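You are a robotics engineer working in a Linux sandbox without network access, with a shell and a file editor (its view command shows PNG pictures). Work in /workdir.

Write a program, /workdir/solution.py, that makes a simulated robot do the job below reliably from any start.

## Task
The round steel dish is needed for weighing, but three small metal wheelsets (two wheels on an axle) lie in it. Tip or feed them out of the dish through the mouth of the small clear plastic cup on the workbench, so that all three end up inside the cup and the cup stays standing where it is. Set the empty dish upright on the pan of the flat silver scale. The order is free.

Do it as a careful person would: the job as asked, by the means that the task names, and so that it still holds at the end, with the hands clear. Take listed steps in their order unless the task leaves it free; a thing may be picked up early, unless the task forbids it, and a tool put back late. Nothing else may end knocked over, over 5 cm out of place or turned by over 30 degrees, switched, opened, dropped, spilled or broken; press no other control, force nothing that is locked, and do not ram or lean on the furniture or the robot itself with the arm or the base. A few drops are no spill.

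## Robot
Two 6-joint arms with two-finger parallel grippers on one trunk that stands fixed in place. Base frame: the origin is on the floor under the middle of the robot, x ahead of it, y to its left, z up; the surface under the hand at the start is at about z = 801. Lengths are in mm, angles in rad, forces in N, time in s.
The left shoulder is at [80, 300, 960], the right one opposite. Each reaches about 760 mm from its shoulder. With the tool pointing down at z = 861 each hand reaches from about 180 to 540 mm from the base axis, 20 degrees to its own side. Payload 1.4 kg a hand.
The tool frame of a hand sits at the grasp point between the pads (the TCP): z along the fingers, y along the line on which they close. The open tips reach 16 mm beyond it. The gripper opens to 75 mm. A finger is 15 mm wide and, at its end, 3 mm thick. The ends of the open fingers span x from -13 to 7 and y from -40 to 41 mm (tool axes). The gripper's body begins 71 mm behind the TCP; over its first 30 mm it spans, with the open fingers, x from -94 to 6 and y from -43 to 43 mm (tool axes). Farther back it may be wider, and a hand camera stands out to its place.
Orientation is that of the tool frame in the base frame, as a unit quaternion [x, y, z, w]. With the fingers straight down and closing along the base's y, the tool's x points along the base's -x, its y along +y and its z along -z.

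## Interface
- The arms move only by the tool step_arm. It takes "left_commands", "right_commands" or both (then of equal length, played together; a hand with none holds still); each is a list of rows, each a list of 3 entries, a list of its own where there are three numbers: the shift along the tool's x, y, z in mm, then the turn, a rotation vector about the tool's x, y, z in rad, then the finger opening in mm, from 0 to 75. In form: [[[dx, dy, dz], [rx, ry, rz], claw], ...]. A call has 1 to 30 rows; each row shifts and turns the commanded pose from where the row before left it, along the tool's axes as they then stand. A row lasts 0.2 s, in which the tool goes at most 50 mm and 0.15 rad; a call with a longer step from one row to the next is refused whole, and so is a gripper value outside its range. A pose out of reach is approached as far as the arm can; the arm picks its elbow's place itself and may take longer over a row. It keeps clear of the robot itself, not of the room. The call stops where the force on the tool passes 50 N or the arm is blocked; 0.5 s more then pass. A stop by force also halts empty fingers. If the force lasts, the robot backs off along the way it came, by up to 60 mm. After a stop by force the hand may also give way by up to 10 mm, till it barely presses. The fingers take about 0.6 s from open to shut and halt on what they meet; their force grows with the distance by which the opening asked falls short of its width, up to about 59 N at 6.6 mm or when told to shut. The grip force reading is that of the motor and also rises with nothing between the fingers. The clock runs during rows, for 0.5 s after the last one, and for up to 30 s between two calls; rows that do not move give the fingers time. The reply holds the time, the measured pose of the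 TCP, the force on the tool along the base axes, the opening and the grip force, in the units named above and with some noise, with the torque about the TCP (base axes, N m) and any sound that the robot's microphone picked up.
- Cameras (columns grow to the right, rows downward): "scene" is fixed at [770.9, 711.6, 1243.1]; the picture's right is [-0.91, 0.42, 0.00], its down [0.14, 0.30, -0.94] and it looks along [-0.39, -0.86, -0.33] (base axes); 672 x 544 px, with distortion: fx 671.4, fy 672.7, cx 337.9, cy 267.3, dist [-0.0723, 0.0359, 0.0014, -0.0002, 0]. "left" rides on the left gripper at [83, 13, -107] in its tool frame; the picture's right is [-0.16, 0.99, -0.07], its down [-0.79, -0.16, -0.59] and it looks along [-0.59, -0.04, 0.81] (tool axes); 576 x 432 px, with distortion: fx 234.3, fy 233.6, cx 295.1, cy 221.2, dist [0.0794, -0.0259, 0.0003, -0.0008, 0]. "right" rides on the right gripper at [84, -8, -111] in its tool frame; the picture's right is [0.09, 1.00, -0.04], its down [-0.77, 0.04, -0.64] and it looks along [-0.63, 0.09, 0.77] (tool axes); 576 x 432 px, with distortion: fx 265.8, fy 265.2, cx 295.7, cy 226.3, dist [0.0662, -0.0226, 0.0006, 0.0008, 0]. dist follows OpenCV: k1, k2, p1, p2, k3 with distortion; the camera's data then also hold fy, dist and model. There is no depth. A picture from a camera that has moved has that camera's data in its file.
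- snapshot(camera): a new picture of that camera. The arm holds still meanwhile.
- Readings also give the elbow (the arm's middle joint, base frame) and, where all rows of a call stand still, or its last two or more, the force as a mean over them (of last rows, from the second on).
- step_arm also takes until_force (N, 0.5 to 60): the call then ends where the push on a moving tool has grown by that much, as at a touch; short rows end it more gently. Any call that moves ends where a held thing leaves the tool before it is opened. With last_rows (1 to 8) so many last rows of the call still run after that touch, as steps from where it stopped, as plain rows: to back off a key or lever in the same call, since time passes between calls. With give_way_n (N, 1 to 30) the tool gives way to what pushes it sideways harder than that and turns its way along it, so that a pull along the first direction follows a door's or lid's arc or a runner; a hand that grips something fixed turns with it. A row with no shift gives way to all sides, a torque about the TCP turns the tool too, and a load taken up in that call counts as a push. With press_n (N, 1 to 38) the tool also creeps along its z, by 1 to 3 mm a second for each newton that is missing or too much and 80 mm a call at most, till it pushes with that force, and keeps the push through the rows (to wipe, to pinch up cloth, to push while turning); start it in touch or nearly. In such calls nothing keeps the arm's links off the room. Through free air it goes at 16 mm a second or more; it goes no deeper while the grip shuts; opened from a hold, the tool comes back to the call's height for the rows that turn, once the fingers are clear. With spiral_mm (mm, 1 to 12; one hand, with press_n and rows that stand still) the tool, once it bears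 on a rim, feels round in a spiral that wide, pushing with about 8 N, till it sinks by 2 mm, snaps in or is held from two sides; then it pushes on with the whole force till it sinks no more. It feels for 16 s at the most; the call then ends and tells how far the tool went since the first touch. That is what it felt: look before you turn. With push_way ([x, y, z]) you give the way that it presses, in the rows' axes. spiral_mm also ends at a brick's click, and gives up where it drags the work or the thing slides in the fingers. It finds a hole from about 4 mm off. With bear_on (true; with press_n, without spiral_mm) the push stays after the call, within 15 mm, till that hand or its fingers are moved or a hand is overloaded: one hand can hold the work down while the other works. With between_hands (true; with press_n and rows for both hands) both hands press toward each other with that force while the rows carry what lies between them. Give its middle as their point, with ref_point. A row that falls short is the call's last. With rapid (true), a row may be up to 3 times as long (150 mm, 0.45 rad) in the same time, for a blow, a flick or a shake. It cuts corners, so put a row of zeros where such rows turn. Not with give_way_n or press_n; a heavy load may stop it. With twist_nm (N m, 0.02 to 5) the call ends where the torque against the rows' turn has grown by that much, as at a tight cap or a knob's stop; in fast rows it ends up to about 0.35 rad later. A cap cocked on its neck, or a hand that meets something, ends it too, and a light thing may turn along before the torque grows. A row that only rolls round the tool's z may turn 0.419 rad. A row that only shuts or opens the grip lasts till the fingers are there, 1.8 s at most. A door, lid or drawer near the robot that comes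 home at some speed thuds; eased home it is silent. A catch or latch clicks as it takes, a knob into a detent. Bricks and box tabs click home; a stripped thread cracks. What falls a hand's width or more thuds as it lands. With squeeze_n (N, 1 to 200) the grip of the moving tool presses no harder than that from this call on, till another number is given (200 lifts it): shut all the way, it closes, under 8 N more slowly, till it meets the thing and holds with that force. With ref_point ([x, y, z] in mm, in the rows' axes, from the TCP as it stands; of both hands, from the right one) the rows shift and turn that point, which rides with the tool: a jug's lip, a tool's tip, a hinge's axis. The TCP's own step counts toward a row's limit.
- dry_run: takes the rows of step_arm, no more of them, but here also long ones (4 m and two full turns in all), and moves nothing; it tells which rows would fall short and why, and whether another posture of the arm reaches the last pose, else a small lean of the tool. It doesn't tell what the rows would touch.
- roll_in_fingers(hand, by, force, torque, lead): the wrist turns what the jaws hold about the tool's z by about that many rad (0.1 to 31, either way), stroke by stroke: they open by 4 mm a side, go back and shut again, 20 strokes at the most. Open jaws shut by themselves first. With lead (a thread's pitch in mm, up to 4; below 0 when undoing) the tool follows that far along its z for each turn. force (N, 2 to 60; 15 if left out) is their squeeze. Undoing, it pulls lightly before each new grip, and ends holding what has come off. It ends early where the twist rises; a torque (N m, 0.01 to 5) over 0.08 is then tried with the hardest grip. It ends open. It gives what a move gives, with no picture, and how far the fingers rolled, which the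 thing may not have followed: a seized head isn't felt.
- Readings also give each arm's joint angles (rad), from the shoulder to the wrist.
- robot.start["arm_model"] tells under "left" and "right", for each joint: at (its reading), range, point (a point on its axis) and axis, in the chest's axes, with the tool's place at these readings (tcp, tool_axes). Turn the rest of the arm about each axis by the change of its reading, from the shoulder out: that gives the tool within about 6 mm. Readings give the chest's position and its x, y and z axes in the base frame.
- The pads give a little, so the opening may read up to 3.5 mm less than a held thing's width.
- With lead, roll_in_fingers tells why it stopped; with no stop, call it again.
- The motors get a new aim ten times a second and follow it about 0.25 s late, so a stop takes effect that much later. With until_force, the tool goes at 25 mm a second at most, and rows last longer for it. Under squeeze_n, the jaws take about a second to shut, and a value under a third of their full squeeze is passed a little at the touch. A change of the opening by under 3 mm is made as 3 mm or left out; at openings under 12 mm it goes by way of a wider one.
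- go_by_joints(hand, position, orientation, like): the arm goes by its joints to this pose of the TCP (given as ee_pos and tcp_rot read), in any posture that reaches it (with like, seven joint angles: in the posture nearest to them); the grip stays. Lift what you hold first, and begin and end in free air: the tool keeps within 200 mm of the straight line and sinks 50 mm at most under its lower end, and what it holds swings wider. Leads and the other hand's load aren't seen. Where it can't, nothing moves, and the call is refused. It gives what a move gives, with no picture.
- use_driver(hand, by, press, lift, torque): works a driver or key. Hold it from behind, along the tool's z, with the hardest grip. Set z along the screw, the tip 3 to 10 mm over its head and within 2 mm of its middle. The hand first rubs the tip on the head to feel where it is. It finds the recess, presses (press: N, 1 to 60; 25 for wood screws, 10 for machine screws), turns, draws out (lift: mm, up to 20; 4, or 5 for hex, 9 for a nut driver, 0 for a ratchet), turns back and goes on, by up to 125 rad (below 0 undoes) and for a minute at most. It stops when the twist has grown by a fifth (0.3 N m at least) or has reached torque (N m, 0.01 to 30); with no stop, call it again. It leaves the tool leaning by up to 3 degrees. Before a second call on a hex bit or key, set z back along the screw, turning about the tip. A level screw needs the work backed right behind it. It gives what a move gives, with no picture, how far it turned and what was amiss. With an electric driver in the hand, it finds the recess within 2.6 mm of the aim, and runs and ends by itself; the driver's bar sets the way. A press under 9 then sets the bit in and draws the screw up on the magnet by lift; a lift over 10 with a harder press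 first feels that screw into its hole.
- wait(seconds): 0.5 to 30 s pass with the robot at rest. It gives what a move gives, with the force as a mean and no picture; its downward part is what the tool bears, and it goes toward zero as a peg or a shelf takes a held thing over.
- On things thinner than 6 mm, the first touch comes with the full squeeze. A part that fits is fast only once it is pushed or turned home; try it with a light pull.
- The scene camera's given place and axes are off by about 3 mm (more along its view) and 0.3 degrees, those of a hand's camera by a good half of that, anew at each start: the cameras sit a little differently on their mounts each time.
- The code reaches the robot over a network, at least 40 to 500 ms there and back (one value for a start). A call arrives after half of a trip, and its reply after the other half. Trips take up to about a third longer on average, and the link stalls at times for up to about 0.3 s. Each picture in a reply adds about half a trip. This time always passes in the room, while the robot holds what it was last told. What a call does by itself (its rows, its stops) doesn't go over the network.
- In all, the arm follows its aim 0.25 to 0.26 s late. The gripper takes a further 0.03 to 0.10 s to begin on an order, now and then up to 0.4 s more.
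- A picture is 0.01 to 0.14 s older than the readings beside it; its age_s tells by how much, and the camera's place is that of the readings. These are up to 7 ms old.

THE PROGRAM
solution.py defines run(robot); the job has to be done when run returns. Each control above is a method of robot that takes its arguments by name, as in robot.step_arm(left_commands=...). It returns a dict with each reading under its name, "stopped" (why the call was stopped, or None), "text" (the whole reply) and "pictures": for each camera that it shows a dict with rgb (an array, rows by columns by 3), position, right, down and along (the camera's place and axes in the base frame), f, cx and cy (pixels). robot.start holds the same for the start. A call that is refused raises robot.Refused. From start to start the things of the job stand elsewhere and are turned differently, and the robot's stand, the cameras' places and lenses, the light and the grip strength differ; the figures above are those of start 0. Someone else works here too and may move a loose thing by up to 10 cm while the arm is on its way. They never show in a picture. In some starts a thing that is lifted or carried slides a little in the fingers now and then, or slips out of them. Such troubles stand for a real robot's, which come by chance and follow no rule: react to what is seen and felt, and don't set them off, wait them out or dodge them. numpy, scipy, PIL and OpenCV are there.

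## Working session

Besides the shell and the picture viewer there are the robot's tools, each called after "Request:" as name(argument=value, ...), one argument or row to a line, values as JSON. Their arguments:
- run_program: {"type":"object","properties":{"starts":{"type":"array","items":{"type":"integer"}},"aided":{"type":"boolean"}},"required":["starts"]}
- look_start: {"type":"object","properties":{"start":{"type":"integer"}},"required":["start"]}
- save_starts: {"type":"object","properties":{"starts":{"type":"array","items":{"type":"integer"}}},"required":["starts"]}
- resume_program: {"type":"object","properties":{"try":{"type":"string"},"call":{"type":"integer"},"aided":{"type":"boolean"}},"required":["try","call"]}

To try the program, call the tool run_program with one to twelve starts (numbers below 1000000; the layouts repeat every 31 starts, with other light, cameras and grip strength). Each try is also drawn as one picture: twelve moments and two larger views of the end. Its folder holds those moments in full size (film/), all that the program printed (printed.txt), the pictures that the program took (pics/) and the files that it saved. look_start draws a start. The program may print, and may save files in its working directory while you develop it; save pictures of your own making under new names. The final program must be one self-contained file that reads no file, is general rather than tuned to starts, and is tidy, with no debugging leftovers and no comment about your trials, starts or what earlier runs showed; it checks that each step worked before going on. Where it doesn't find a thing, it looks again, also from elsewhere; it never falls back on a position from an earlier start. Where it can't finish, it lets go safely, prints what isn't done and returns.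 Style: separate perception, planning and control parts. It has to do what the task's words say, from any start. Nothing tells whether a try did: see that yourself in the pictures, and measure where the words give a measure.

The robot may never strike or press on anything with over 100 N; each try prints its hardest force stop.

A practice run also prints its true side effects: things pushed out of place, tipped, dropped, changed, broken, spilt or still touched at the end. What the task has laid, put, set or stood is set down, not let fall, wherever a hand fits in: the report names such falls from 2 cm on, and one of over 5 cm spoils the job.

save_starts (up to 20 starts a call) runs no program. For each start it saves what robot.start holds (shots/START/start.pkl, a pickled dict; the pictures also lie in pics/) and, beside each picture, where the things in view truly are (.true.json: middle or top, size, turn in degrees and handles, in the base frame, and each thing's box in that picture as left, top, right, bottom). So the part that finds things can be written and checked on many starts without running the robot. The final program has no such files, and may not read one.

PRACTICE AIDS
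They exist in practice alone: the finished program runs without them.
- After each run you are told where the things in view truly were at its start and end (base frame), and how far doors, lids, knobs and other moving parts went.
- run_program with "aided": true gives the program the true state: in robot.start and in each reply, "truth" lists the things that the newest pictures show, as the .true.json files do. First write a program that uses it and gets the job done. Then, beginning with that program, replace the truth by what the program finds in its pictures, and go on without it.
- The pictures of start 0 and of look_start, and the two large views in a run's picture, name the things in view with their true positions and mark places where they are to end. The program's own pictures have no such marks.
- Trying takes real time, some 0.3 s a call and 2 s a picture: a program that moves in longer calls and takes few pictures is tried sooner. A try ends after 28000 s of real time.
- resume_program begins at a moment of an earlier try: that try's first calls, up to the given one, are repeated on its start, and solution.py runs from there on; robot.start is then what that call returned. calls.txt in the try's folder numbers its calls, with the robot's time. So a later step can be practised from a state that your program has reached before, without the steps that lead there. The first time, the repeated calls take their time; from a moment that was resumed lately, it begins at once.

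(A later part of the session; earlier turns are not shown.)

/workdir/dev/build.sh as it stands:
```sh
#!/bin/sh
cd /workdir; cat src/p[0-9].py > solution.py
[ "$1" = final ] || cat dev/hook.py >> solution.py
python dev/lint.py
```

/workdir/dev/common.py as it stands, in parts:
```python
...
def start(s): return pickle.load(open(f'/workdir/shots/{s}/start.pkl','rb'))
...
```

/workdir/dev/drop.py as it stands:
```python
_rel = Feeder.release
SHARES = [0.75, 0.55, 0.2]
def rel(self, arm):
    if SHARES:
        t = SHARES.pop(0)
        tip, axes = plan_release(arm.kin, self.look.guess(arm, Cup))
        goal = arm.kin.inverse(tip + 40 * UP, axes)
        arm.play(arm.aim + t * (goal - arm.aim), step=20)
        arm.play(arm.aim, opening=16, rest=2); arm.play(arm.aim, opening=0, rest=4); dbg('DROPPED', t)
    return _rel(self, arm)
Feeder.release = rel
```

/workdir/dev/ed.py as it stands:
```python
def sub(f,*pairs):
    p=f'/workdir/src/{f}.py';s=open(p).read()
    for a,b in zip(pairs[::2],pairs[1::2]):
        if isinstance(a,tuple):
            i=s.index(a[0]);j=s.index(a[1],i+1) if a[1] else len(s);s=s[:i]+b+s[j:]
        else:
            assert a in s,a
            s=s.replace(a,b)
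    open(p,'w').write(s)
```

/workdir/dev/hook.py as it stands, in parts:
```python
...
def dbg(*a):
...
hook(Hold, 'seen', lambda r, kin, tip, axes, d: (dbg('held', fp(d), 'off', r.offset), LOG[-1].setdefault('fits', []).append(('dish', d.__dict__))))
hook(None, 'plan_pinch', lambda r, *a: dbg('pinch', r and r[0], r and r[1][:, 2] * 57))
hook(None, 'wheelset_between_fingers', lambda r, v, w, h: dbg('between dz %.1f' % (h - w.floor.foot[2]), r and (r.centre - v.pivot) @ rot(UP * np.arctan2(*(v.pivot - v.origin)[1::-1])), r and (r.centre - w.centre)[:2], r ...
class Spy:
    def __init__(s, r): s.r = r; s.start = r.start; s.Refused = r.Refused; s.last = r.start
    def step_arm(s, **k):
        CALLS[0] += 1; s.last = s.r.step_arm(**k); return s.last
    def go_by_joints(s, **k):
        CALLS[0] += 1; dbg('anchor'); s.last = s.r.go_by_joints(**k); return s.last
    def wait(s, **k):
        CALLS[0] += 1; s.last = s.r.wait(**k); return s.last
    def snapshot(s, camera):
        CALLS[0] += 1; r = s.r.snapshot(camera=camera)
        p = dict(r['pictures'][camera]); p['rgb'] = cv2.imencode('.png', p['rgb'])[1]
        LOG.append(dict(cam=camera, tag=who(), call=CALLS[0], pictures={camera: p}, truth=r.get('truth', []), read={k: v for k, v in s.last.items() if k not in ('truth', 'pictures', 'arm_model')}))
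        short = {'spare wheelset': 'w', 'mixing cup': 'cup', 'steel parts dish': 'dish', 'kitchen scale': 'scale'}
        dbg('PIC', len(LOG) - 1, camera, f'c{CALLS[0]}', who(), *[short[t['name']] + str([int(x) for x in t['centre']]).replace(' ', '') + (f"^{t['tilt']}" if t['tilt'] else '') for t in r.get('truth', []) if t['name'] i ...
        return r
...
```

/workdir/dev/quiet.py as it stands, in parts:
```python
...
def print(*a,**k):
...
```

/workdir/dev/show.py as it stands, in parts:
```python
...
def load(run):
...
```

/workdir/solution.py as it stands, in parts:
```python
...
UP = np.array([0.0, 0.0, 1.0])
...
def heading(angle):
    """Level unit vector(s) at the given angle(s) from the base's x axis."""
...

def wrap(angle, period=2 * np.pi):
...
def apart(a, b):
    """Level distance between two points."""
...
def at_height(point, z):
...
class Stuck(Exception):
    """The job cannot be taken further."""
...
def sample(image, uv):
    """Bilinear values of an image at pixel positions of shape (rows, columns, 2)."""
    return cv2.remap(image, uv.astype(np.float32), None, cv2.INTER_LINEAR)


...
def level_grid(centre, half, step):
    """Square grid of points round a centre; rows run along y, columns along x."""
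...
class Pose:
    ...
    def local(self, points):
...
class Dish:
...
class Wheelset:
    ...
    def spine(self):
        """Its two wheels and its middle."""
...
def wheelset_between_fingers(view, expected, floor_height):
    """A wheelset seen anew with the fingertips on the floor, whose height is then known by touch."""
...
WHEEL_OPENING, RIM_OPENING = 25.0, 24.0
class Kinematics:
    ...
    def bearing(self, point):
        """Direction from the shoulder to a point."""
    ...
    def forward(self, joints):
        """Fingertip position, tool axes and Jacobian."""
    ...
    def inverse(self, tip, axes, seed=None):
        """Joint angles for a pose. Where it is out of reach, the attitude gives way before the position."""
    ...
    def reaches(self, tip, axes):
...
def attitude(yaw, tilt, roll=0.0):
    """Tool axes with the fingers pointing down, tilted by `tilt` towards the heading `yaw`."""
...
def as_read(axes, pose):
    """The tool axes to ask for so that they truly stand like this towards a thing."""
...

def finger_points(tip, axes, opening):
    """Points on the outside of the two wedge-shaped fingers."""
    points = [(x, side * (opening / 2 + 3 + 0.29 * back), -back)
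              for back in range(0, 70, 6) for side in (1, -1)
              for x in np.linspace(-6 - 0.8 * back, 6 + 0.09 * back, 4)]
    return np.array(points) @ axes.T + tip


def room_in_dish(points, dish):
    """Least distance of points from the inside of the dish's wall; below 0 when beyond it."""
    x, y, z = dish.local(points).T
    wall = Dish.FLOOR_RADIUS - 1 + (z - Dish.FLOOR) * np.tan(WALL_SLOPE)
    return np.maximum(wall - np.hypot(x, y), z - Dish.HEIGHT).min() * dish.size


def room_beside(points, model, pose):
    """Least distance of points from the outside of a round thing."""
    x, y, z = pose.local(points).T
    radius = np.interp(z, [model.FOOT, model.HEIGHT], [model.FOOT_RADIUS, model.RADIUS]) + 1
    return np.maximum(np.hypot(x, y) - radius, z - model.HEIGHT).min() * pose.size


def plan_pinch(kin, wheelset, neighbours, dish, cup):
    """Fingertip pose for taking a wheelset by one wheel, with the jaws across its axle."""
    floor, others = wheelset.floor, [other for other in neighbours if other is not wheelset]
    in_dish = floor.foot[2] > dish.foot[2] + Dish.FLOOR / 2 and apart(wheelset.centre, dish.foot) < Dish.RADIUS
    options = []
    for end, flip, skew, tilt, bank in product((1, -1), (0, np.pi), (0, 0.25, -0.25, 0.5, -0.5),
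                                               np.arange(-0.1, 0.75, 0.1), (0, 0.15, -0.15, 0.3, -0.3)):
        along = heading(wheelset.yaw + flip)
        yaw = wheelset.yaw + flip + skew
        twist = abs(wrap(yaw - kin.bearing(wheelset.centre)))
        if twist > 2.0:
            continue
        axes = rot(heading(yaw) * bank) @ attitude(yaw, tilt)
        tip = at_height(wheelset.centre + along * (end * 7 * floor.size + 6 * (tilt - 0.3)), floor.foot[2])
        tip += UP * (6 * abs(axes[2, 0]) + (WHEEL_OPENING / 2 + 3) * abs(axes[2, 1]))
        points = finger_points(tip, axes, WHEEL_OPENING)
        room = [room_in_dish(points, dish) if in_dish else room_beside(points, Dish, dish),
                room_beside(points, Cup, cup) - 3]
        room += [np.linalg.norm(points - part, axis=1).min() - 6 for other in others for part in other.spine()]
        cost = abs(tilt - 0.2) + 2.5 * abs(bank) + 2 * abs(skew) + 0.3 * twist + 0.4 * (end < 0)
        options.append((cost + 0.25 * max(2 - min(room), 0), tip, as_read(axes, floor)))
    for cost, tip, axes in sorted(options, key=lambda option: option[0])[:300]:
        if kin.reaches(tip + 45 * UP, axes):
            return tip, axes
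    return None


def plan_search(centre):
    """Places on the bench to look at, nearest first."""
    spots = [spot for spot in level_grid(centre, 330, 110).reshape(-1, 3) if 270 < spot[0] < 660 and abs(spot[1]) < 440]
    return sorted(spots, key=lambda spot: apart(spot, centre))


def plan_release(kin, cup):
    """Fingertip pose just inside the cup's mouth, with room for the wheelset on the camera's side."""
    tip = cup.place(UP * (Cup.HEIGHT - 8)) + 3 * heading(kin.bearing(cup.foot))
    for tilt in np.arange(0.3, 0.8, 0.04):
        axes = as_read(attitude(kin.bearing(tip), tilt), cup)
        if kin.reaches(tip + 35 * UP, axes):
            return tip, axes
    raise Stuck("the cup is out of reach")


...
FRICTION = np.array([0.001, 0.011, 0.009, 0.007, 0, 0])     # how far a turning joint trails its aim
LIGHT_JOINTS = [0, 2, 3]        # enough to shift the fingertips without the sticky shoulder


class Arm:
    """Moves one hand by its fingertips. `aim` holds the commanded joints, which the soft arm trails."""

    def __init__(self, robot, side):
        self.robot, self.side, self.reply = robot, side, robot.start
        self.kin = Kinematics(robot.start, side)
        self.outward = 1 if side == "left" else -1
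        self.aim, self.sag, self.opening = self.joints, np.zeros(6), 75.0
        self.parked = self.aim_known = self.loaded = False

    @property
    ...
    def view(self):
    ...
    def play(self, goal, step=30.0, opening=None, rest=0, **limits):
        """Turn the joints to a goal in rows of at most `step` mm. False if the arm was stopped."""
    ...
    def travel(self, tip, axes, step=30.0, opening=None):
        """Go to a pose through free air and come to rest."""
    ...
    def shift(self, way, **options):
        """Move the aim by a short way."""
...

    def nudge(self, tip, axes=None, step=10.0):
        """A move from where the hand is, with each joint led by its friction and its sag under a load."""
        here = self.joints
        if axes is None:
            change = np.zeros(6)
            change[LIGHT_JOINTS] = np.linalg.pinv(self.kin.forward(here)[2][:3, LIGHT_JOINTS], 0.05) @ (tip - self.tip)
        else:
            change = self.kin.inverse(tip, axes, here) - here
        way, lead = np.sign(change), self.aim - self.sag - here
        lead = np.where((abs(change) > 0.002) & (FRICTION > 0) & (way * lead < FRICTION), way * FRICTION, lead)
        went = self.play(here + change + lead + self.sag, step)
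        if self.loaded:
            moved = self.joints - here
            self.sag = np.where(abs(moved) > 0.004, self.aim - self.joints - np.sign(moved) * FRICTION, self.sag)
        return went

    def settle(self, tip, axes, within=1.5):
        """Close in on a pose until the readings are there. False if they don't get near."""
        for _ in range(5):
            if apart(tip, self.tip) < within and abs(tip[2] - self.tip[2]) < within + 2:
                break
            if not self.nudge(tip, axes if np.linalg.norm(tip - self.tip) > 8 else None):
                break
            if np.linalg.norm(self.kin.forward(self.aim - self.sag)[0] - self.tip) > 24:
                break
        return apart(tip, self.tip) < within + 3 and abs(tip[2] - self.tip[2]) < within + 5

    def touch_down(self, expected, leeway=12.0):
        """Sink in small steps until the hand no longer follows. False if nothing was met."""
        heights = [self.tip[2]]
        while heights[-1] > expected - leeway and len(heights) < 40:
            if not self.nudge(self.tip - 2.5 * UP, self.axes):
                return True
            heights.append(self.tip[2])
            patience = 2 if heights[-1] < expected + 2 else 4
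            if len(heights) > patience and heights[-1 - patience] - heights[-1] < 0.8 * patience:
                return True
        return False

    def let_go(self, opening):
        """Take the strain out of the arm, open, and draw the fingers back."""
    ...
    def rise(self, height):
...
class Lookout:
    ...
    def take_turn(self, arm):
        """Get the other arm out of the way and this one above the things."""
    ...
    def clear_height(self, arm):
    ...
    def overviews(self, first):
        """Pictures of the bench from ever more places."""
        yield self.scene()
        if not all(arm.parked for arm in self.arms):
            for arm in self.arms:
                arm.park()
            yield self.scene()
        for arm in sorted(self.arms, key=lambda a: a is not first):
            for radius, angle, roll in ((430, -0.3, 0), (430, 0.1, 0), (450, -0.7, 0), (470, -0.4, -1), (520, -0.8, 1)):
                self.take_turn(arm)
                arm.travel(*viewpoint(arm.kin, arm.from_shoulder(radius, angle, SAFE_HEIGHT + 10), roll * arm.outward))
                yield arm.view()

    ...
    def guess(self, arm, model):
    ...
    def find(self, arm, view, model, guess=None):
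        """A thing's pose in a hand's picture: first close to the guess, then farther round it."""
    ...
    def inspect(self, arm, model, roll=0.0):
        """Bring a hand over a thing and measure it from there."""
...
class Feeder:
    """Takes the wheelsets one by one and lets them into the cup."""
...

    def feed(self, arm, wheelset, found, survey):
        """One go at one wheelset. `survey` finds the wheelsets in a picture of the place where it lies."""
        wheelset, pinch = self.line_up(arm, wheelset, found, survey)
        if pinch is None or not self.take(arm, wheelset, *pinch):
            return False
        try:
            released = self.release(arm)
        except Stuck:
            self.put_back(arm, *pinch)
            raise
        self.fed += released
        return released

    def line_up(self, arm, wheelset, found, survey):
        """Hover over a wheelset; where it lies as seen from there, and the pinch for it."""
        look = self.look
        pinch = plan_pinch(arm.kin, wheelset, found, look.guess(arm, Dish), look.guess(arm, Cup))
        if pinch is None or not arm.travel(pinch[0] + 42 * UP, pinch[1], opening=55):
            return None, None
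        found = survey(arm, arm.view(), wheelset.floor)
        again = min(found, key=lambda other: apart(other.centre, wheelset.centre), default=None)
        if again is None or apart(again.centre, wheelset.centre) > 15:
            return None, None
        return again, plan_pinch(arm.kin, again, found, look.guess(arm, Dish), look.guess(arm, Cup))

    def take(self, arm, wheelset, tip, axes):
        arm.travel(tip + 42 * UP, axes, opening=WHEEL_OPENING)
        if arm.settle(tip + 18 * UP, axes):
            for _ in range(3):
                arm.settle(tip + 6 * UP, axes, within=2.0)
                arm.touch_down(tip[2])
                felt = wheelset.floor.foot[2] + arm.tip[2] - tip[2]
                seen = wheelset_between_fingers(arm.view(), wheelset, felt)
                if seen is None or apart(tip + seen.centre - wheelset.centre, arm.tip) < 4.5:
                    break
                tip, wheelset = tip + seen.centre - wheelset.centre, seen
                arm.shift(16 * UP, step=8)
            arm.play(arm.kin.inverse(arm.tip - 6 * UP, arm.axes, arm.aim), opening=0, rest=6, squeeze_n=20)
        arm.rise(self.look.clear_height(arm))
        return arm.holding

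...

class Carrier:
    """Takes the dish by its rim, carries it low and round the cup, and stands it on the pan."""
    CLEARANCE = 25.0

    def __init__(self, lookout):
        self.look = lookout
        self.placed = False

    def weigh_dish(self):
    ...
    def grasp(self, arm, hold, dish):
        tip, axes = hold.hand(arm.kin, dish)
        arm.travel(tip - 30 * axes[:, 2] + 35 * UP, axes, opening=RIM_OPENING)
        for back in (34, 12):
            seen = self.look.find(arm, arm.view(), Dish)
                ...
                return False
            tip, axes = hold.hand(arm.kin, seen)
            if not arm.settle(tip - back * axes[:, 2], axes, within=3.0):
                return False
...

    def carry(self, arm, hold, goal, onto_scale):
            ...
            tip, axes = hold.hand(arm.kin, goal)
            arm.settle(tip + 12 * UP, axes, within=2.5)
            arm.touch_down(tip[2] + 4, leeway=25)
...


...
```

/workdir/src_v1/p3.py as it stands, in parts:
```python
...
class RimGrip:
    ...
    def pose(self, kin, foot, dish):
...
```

View /tmp/a.png

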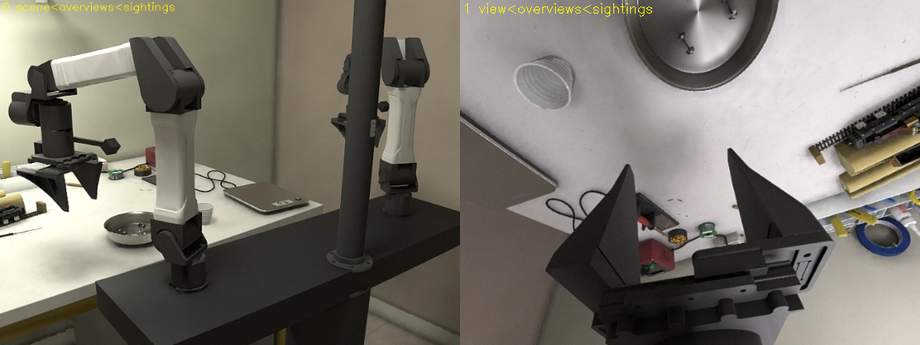

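```bash
cd /workdir/dev && cat > /tmp/e.py <<'E'
from ed import sub
sub('p3',('def finger_points(','def room_in_dish('),'''def finger_points(tip, axes, opening):
    """Points on the outside of the two wedge-shaped fingers."""
    back, side, share = (part.ravel() for part in np.meshgrid(range(0, 70, 6), (1, -1), np.linspace(0, 1, 4)))
    points = [6 + 0.09 * back - share * (12 + 0.89 * back), side * (opening / 2 + 3 + 0.29 * back), -back]
    return (axes @ points).T + tip


''',
('def room_beside(','def plan_search('),'''def room_beside(points, model, pose):
    """Least distance of points from a round thing that they have to come down beside."""
    x, y, z = pose.local(points).T
    return np.maximum(np.hypot(x, y) - model.RADIUS - 1, z - model.HEIGHT).min() * pose.size


@dataclass
class Pinch:
    """A wheelset and the fingertip pose for taking it."""
    wheelset: Wheelset
    tip: np.ndarray
    axes: np.ndarray

    @property
    def overhang(self):
        """How far its middle lies from the fingertips towards the camera."""
        return (self.wheelset.centre - self.tip)[:2] @ self.axes[:2, 0]

    def following(self, wheelset):
        return Pinch(wheelset, self.tip + wheelset.centre - self.wheelset.centre, self.axes)


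def plan_pinch(kin, wheelset, neighbours, dish, cup):
    """The best way to take a wheelset by one wheel, with the jaws across its axle."""
    floor = wheelset.floor
    in_dish = apart(wheelset.centre, dish.foot) < Dish.FLOOR_RADIUS * dish.size
    others = [part for other in neighbours if other is not wheelset for part in other.spine()]
    options = []
    for flip, skew, tilt in product((0, np.pi), (0, 0.25, -0.25, 0.5, -0.5), np.arange(-0.1, 0.75, 0.1)):
        yaw = wheelset.yaw + flip + skew
        axes, twist = attitude(yaw, tilt), abs(wrap(yaw - kin.bearing(wheelset.centre)))
        if twist > 2.0:
            continue
        for end, aside in product((1, -1), (0, 3, -3, 6, -6)):
            along = heading(wheelset.yaw + flip) * (end * 7 * floor.size + 6 * (tilt - 0.3))
            tip = at_height(wheelset.centre + along + aside * axes[:, 1], floor.foot[2] + 6 * abs(axes[2, 0]))
            points = finger_points(tip, axes, WHEEL_OPENING)
            room = [room_beside(points, Cup, cup) - 4,
                    room_in_dish(points, dish) if in_dish else room_beside(points, Dish, dish),
                    *(np.linalg.norm(points - part, axis=1).min() - 6 for part in others)]
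            cost = abs(tilt - 0.2) + 2 * abs(skew) + 0.3 * twist + 0.4 * (end < 0) + 0.1 * abs(aside)
            if room[0] > -4:
                options.append((cost + 0.25 * sum(max(2 - gap, 0) for gap in room), tip, axes))
    for _, tip, axes in sorted(options, key=lambda option: option[0])[:400]:
        if kin.reaches(tip + 45 * UP, as_read(axes, floor)):
            return Pinch(wheelset, tip, as_read(axes, floor))
    return None


''',
('    spots = [spot','def plan_release('),'''    spots = sorted(level_grid(centre, 220, 110).reshape(-1, 3), key=lambda spot: apart(spot, centre))
    return [spot for spot in spots if 270 < spot[0] < 660 and abs(spot[1]) < 440]


''',
'def plan_release(kin, cup):','def plan_release(kin, cup, overhang):',
"with room for the wheelset on the camera's side.","with the fingers and the held wheelset evenly clear of it.",
'+ 3 * heading(kin.bearing(cup.foot))','+ 0.7 * overhang * heading(kin.bearing(cup.foot))')
sub('p4',('LIGHT_JOINTS =','\n\nclass Arm'),'',
('    def nudge(','        way, lead'),'''    def nudge(self, tip, axes, step=10.0):
        """Go to a nearby pose, reckoning from where the hand is rather than from its aim."""
        here = self.joints
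        return self.turn_joints(self.kin.inverse(tip, axes, here) - here, step)

    def trim(self, miss):
        """Take out a small miss, level (x, y) or in space, without the sticky shoulder joint."""
        joints, change = [0, 3, 2][:len(miss)], np.zeros(6)
        change[joints] = np.linalg.pinv(self.kin.forward(self.joints)[2][:len(miss), joints], 0.05) @ miss
        return self.turn_joints(change, 10.0)

    def turn_joints(self, change, step):
        """Turn the joints by so much, each led by its friction and by its sag under a load."""
        here = self.joints
''',
('    def settle(','    def touch_down('),'''    def settle(self, tip, axes, level=1.5, height=4.0):
        """Close in on a pose until the readings are within these bounds. False if they don't get near."""
        for _ in range(5):
            miss = tip - self.tip
            if abs(miss[2]) < height:
                miss = miss[:2]
            if np.linalg.norm(miss) < level:
                break
            went = self.nudge(tip, axes) if np.linalg.norm(miss) > 8 else self.trim(miss)
            if not went or np.linalg.norm(self.kin.forward(self.aim - self.sag)[0] - self.tip) > 24:
                break
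        return apart(tip, self.tip) < level + 3 and abs(tip[2] - self.tip[2]) < height + 3

''')
sub('p5','((430, -0.3, 0), (430, 0.1, 0), (450, -0.7, 0), (470, -0.4, -1), (520, -0.8, 1))','((390, -0.3, 0), (430, -0.7, 0), (390, 0.1, 0), (480, -0.4, -1), (520, -0.8, 1))',
('    def feed(','class Carrier'),'''    def feed(self, arm, wheelset, found, survey):
        """One go at one wheelset. `survey` finds the wheelsets in a picture of the place where it lies."""
        pinch = self.line_up(arm, wheelset, found, survey)
        if pinch is None or not self.take(arm, pinch):
            return False
        try:
            released = self.release(arm, pinch.overhang)
        except Stuck:
            self.put_back(arm, pinch)
            raise
        self.fed += released
        return released

    def line_up(self, arm, wheelset, found, survey):
        """Hover over a wheelset and plan the pinch again from what the hand sees there."""
        look = self.look
        pinch = plan_pinch(arm.kin, wheelset, found, look.guess(arm, Dish), look.guess(arm, Cup))
        if pinch is None or not arm.travel(pinch.tip + 42 * UP, pinch.axes, opening=55):
            return None
        found = survey(arm, arm.view(), wheelset.floor)
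        again = min(found, key=lambda other: apart(other.centre, wheelset.centre), default=None)
        if again is None or apart(again.centre, wheelset.centre) > 15:
            return None
        return plan_pinch(arm.kin, again, found, look.guess(arm, Dish), look.guess(arm, Cup))

    def take(self, arm, pinch):
        """Stand the open fingers on the floor, see that the wheel is between them, pinch and lift."""
        arm.travel(pinch.tip + 42 * UP, pinch.axes, opening=WHEEL_OPENING)
        if arm.settle(pinch.tip + 20 * UP, pinch.axes, height=7):
            for attempt in range(3):
                arm.nudge(pinch.tip + 6 * UP, pinch.axes)
                arm.touch_down(pinch.tip[2])
                felt = pinch.wheelset.floor.foot[2] + arm.tip[2] - pinch.tip[2]
                seen = wheelset_between_fingers(arm.view(), pinch.wheelset, felt)
                if seen is None or attempt == 2 or apart(pinch.following(seen).tip, arm.tip) < 4.5:
                    break
                pinch = pinch.following(seen)
                arm.shift(24 * UP, step=8)
                arm.settle(pinch.tip + 14 * UP, pinch.axes, height=7)
            arm.play(arm.kin.inverse(arm.tip - 6 * UP, arm.axes, arm.aim), opening=0, rest=6, squeeze_n=20)
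        arm.rise(self.look.clear_height(arm))
        return arm.holding

    def release(self, arm, overhang):
        """Lower the held wheelset into the cup's mouth and open. False if it was lost before that."""
        look = self.look
        for _ in range(6):
            cup = look.guess(arm, Cup)
            tip, axes = plan_release(arm.kin, cup, overhang)
            look.take_turn(arm)
            arm.travel(tip + 40 * UP, axes, step=20)
            if not arm.holding:
                return False
            seen = look.find(arm, arm.view(), Cup)
            if seen is None:
                look.inspect(arm, Cup)
            elif apart(seen.foot, cup.foot) < 8 and self.enter_cup(arm, tip + seen.foot - cup.foot, axes, seen):
                held = arm.holding
                arm.play(arm.aim, opening=max(arm.gap + 6, 16), rest=3)
                arm.shift(25 * UP, step=8)
                look.inspect(arm, Cup)
                return held
        raise Stuck("the hand could not be lined up with the cup")

    def enter_cup(self, arm, tip, axes, cup):
        """Go down into the mouth and see that the cup is still round the fingers."""
        if not (arm.settle(tip + 21 * UP, axes, 1.2, 9) and arm.settle(tip, axes, 2, 5)):
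            return False
        seen = self.look.find(arm, arm.view(), Cup)
        return seen is not None and apart(seen.foot, cup.foot) < 8

    def put_back(self, arm, pinch):
        if arm.holding:
            self.look.take_turn(arm)
            arm.travel(at_height(pinch.tip, self.look.clear_height(arm)), pinch.axes)
            arm.settle(pinch.tip + 15 * UP, pinch.axes)
            arm.touch_down(pinch.tip[2])
            arm.let_go(WHEEL_OPENING)


''','axes, within=3.0)','axes, 3, 6)','axes, within=2.5)','axes, 2.5, 6)')
E
PYTHONPATH=. python /tmp/e.py
sed -i "s/dbg('pinch', r and r\[0\], r and r\[1\]\[:, 2\] \* 57)/dbg('pinch', r and r.tip, r and r.axes[:, 2] * 57, r and (r.wheelset.centre - r.tip) @ r.axes)/" hook.py
sed -i "s/^class Spy:/hook(Feeder, 'take', lambda r, s, arm, p: dbg('took', r, arm.gap))\nclass Spy:/" hook.py
sed -i "s/elif 'rise<take' in l:.*/elif l.startswith('took'):out.append('g'+l.split()[2])/" sum.py
sed -i 's/def rel(self, arm)/def rel(self, arm, o)/; s/arm, Cup))/arm, Cup), o)/; s/_rel(self, arm)/_rel(self, arm, o)/' drop.py
cat > wall.py <<'E'
_rel = Feeder.release
PLANS = [[(1.57, 0), (-1.57, 0), (0, 0), (3.14, 0)], [(0, 1.4), (3.14, -1.4), (1.57, 1.3), (-0.8, 0.6)], [(2.3, 0.6), (-2.3, 0.7), (0.8, -0.7), (-1.57, 0.2)]]
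PLAN = []
def rel(self, arm, o):
    if not PLAN: PLAN.extend(PLANS[int(arm.robot.start['pictures']['scene']['position'][2]) % 3] + [None])
    if PLAN[0]:
        where, roll = PLAN.pop(0)
        dish = self.look.guess(arm, Dish); b = arm.kin.bearing(dish.foot)
        r = Dish.FLOOR_RADIUS * dish.size - 4 - 7 * abs(np.cos(where - roll))
        axes = as_read(attitude(b + roll, 0.15), dish)
        for k in range(2):
            tip = Dish.floor(dish).foot + r * heading(b + where) + o * heading(b + roll)
            arm.travel(tip + 50 * UP, axes); dish = self.look.find(arm, arm.view(), Dish) or dish
        arm.settle(tip + 22 * UP, axes); arm.nudge(tip + 8 * UP, axes)
        arm.play(arm.aim, opening=arm.gap + 3.5, rest=3); arm.shift(60 * UP, step=10); arm.play(arm.aim, opening=0, rest=4); dbg('DROPPED', where, roll)
        return False
    return _rel(self, arm, o)
Feeder.release = rel
E
./build.sh; cat wall.py >> ../solution.py; python -c "
from common import *
print([(s,int(start(s)['pictures']['scene']['position'][2])%3) for s in range(31,40)])"
```

```text
unused: ['sys'] long: []
[(31, 0), (32, 2), (33, 2), (34, 0), (35, 1), (36, 0), (37, 2), (38, 0), (39, 1)]
```

Request:
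run_program(
  starts=[31,32,35],
  aided=true,
)

```text
start 31: the program ran to its end; ended at 369 s after 267 calls; force stops 0; side effects: none; picture: runs/016_start31/film.png
truly, at the start (base frame, mm): spare wheelset middle [487.0, 180.0, 821.0], turned -81.0 degrees; mixing cup middle [431.0, -22.0, 827.0], turned -16.0 degrees; spare wheelset middle [496.0, 123.0, 821.0], turned -81.0 degrees; spare wheelset middle [451.0, 145.0, 821.0], turned -81.0 degrees; steel parts dish middle [476.0, 149.0, 823.0], turned -81.0 degrees; kitchen scale pan top [489.0, -273.0, 820.0], turned -102.0 degrees; kitchen scale tare button middle [372.0, -306.0, 821.0], slid to -0.0 (shut 0.0, open 2.0); kitchen scale middle [471.0, -269.0, 810.0], turned -102.0 degrees; soldering iron cord middle [707.0, -239.0, 805.0]; sound decoder middle [742.0, 458.0, 863.0], turned -75.0 degrees; motor flywheel middle [741.0, 460.0, 847.0], turned to 0.0 degrees (shut 0.0, open 360.0); locomotive chassis middle [742.0, 455.0, 842.0], turned -75.0 degrees; wire harness middle [732.0, 502.0, 879.0], turned to -0.0 degrees (shut -100.0, open 0.0); harness socket middle [731.0, 508.0, 893.0], turned to -25.0 degrees (shut -25.0, open 90.0); front truck trailing wheelset middle [729.0, 506.0, 823.0], turned to -0.0 degrees (shut 0.0, open 360.0); roller stand middle [729.0, 506.0, 811.0], turned -75.0 degrees
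truly, at the end (base frame, mm): spare wheelset middle [441.0, -24.0, 811.0], turned -167.0 degrees; mixing cup middle [434.0, -25.0, 827.0], turned -16.0 degrees; spare wheelset middle [428.0, -24.0, 811.0], turned -146.0 degrees; spare wheelset middle [429.0, -27.0, 813.0], turned -125.0 degrees; steel parts dish middle [491.0, -272.0, 841.0], turned -130.0 degrees; kitchen scale pan top [489.0, -273.0, 820.0], turned -102.0 degrees; kitchen scale tare button middle [372.0, -306.0, 821.0], slid to -0.0 (shut 0.0, open 2.0); kitchen scale middle [471.0, -269.0, 810.0], turned -102.0 degrees
truly, parts that move: kitchen scale tare button slides from 0 (shut) to 2 (open) mm: -0 at the start, -0 to -0 on the way, -0 at the end; motor flywheel turns from 0 (shut) to 360 (open) degrees: 0 at the start, 0 to 0 on the way, 0 at the end; wire harness turns from -100 (shut) to 0 (open) degrees: -0 at the start, -0 to -0 on the way, -0 at the end; harness socket turns from -25 (shut) to 90 (open) degrees: -25 at the start, -25 to -25 on the way, -25 at the end; front truck trailing wheelset turns from 0 (shut) to 360 (open) degrees: -0 at the start, -0 to -0 on the way, -0 at the end; rear coupler turns from 0 (shut) to 18 (open) degrees: -0 at the start, -0 to -0 on the way, -0 at the end; rear truck turns from 0 (shut) to 4 (open) degrees: 0 at the start, 0 to 0 on the way, 0 at the end; top pedestal drawer slides from 0 (shut) to 469 (open) mm: 0 at the start, 0 to 0 on the way, 0 at the end

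start 32: the program ran to its end; ended at 516 s after 294 calls; force stops 0; side effects: none; picture: runs/016_start32/film.png
truly, at the start (base frame, mm): spare wheelset middle [536.0, 286.0, 854.0], turned -106.0 degrees; mixing cup middle [399.0, 118.0, 860.0], turned 141.0 degrees; spare wheelset middle [520.0, 229.0, 854.0], turned -106.0 degrees; spare wheelset middle [487.0, 269.0, 854.0], turned -106.0 degrees; steel parts dish middle [513.0, 262.0, 855.0], turned -106.0 degrees; kitchen scale pan top [507.0, -170.0, 852.0], turned -91.0 degrees; kitchen scale tare button middle [395.0, -225.0, 853.0], slid to -0.0 (shut 0.0, open 2.0); kitchen scale middle [488.0, -169.0, 843.0], turned -91.0 degrees; soldering iron cord middle [731.0, -178.0, 838.0]
truly, at the end (base frame, mm): spare wheelset middle [394.0, 111.0, 843.0], turned 62.0 degrees; mixing cup middle [398.0, 118.0, 860.0], turned 142.0 degrees; spare wheelset middle [403.0, 125.0, 843.0], turned 56.0 degrees; spare wheelset middle [395.0, 121.0, 843.0], turned -121.0 degrees; steel parts dish middle [509.0, -169.0, 875.0], turned -149.0 degrees; kitchen scale pan top [507.0, -170.0, 852.0], turned -91.0 degrees; kitchen scale tare button middle [395.0, -225.0, 853.0], slid to -0.0 (shut 0.0, open 2.0); kitchen scale middle [488.0, -169.0, 843.0], turned -91.0 degrees
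truly, parts that move: kitchen scale tare button slides from 0 (shut) to 2 (open) mm: -0 at the start, -0 to -0 on the way, -0 at the end; rear truck turns from 0 (shut) to 4 (open) degrees: 0 at the start, 0 to 0 on the way, 0 at the end; motor flywheel turns from 0 (shut) to 360 (open) degrees: 0 at the start, 0 to 0 on the way, 0 at the end; wire harness turns from -100 (shut) to 0 (open) degrees: -0 at the start, -0 to -0 on the way, -0 at the end; rear coupler turns from 0 (shut) to 18 (open) degrees: -0 at the start, -0 to -0 on the way, -0 at the end; orange motor lead turns from 0 (shut) to 40 (open) degrees: 0 at the start, 0 to 0 on the way, 0 at the end; rear truck trailing wheelset turns from 0 (shut) to 360 (open) degrees: 0 at the start, 0 to 0 on the way, 0 at the end; fourth stand right roller turns from 0 (shut) to 360 (open) degrees: 0.1 at the start, 0.1 to 0.1 on the way, 0.1 at the end

start 35: the program ran to its end; ended at 401 s after 242 calls; force stops 0; side effects: none; picture: runs/016_start35/film.png
truly, at the start (base frame, mm): spare wheelset middle [440.0, 232.0, 821.0], turned -104.0 degrees; mixing cup middle [504.0, 93.0, 827.0], turned -174.0 degrees; spare wheelset middle [426.0, 176.0, 821.0], turned -104.0 degrees; spare wheelset middle [393.0, 214.0, 821.0], turned -104.0 degrees; steel parts dish middle [418.0, 208.0, 823.0], turned -104.0 degrees; kitchen scale pan top [458.0, -188.0, 820.0], turned -98.0 degrees; kitchen scale tare button middle [344.0, -230.0, 821.0], slid to -0.0 (shut 0.0, open 2.0); kitchen scale middle [440.0, -185.0, 810.0], turned -98.0 degrees; steel probe middle [602.0, 479.0, 804.0], turned -66.0 degrees; sound decoder middle [683.0, 523.0, 863.0], turned -71.0 degrees; soldering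 iron cord middle [730.0, -184.0, 805.0]; motor flywheel middle [682.0, 526.0, 846.0], turned to 0.0 degrees (shut 0.0, open 360.0); locomotive chassis middle [684.0, 520.0, 842.0], turned -71.0 degrees; wire harness middle [671.0, 567.0, 879.0], turned to -0.0 degrees (shut -100.0, open 0.0); harness socket middle [669.0, 572.0, 893.0], turned to -25.0 degrees (shut -25.0, open 90.0); front truck trailing wheelset middle [667.0, 571.0, 823.0], turned to -0.0 degrees (shut 0.0, open 360.0)
truly, at the end (base frame, mm): spare wheelset middle [495.0, 89.0, 811.0], turned 19.0 degrees; mixing cup middle [503.0, 91.0, 827.0], turned -171.0 degrees; spare wheelset middle [509.0, 85.0, 813.0], turned 58.0 degrees; spare wheelset middle [507.0, 88.0, 811.0], turned 40.0 degrees; steel parts dish middle [462.0, -189.0, 841.0], turned -139.0 degrees; kitchen scale pan top [458.0, -188.0, 820.0], turned -98.0 degrees; kitchen scale tare button middle [344.0, -230.0, 821.0], slid to -0.0 (shut 0.0, open 2.0); kitchen scale middle [440.0, -185.0, 810.0], turned -98.0 degrees
truly, parts that move: kitchen scale tare button slides from 0 (shut) to 2 (open) mm: -0 at the start, -0 to -0 on the way, -0 at the end; motor flywheel turns from 0 (shut) to 360 (open) degrees: 0 at the start, 0 to 0 on the way, 0 at the end; wire harness turns from -100 (shut) to 0 (open) degrees: -0 at the start, -0 to -0 on the way, -0 at the end; harness socket turns from -25 (shut) to 90 (open) degrees: -25 at the start, -25 to -25 on the way, -25 at the end; front truck trailing wheelset turns from 0 (shut) to 360 (open) degrees: -0 at the start, -0 to -0 on the way, -0 at the end; rear coupler turns from 0 (shut) to 18 (open) degrees: 0 at the start, 0 to 0 on the way, 0 at the end; rear truck turns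 from 0 (shut) to 4 (open) degrees: 0 at the start, 0 to 0 on the way, 0 at the end; rear truck trailing wheelset turns from 0 (shut) to 360 (open) degrees: 0 at the start, 0 to 0 on the way, 0 at the end
```

```bash
cd /workdir && python dev/sum.py 016
```

```text
31 : (z3 -9,-2) g10.0 DROPPED 1.57 0 (z4 -10,-2) g10.0 DROPPED -1.57 0 (z3 -9,-2) g10.0 DROPPED 0 0 DISH[10 -3]@19 (z4 ) g10.4 DROPPED 3.14 0 (z3 ) g10.2 (z1 ) g10.0 (z3 -10,-1) g10.0 carry {'dish': 0.67, 'cup': 0.49, 'scale': 0.49} 
32 : (z3 -11,-2) g10.4 DROPPED 2.3 0.6 (z0 -7,-2) g10.4 DROPPED -2.3 0.7 (z2 ) g10.4 DROPPED 0.8 -0.7 (z3 -9,-0) g10.4 DROPPED -1.57 0.2 (z1 ) g10.4 (z1 ) g10.4 (z3 ) g10.4 nocarry carry carry {'dish': 0.8, 'cup': 0.55, 'scale': 0.51} 
35 : (z1 -6,-2) g10.5 DROPPED 0 1.4 (z-0 ) g10.3 DROPPED 3.14 -1.4 (z0 -3,-0) g10.5 DROPPED 1.57 1.3 (z0 ) g10.5 DROPPED -0.8 0.6 (z1 8,-5) g10.5 (z1 ) g10.5 (z-1 ) g10.1 carry {'dish': 0.75, 'cup': 0.64, 'scale': 0.55} 
```

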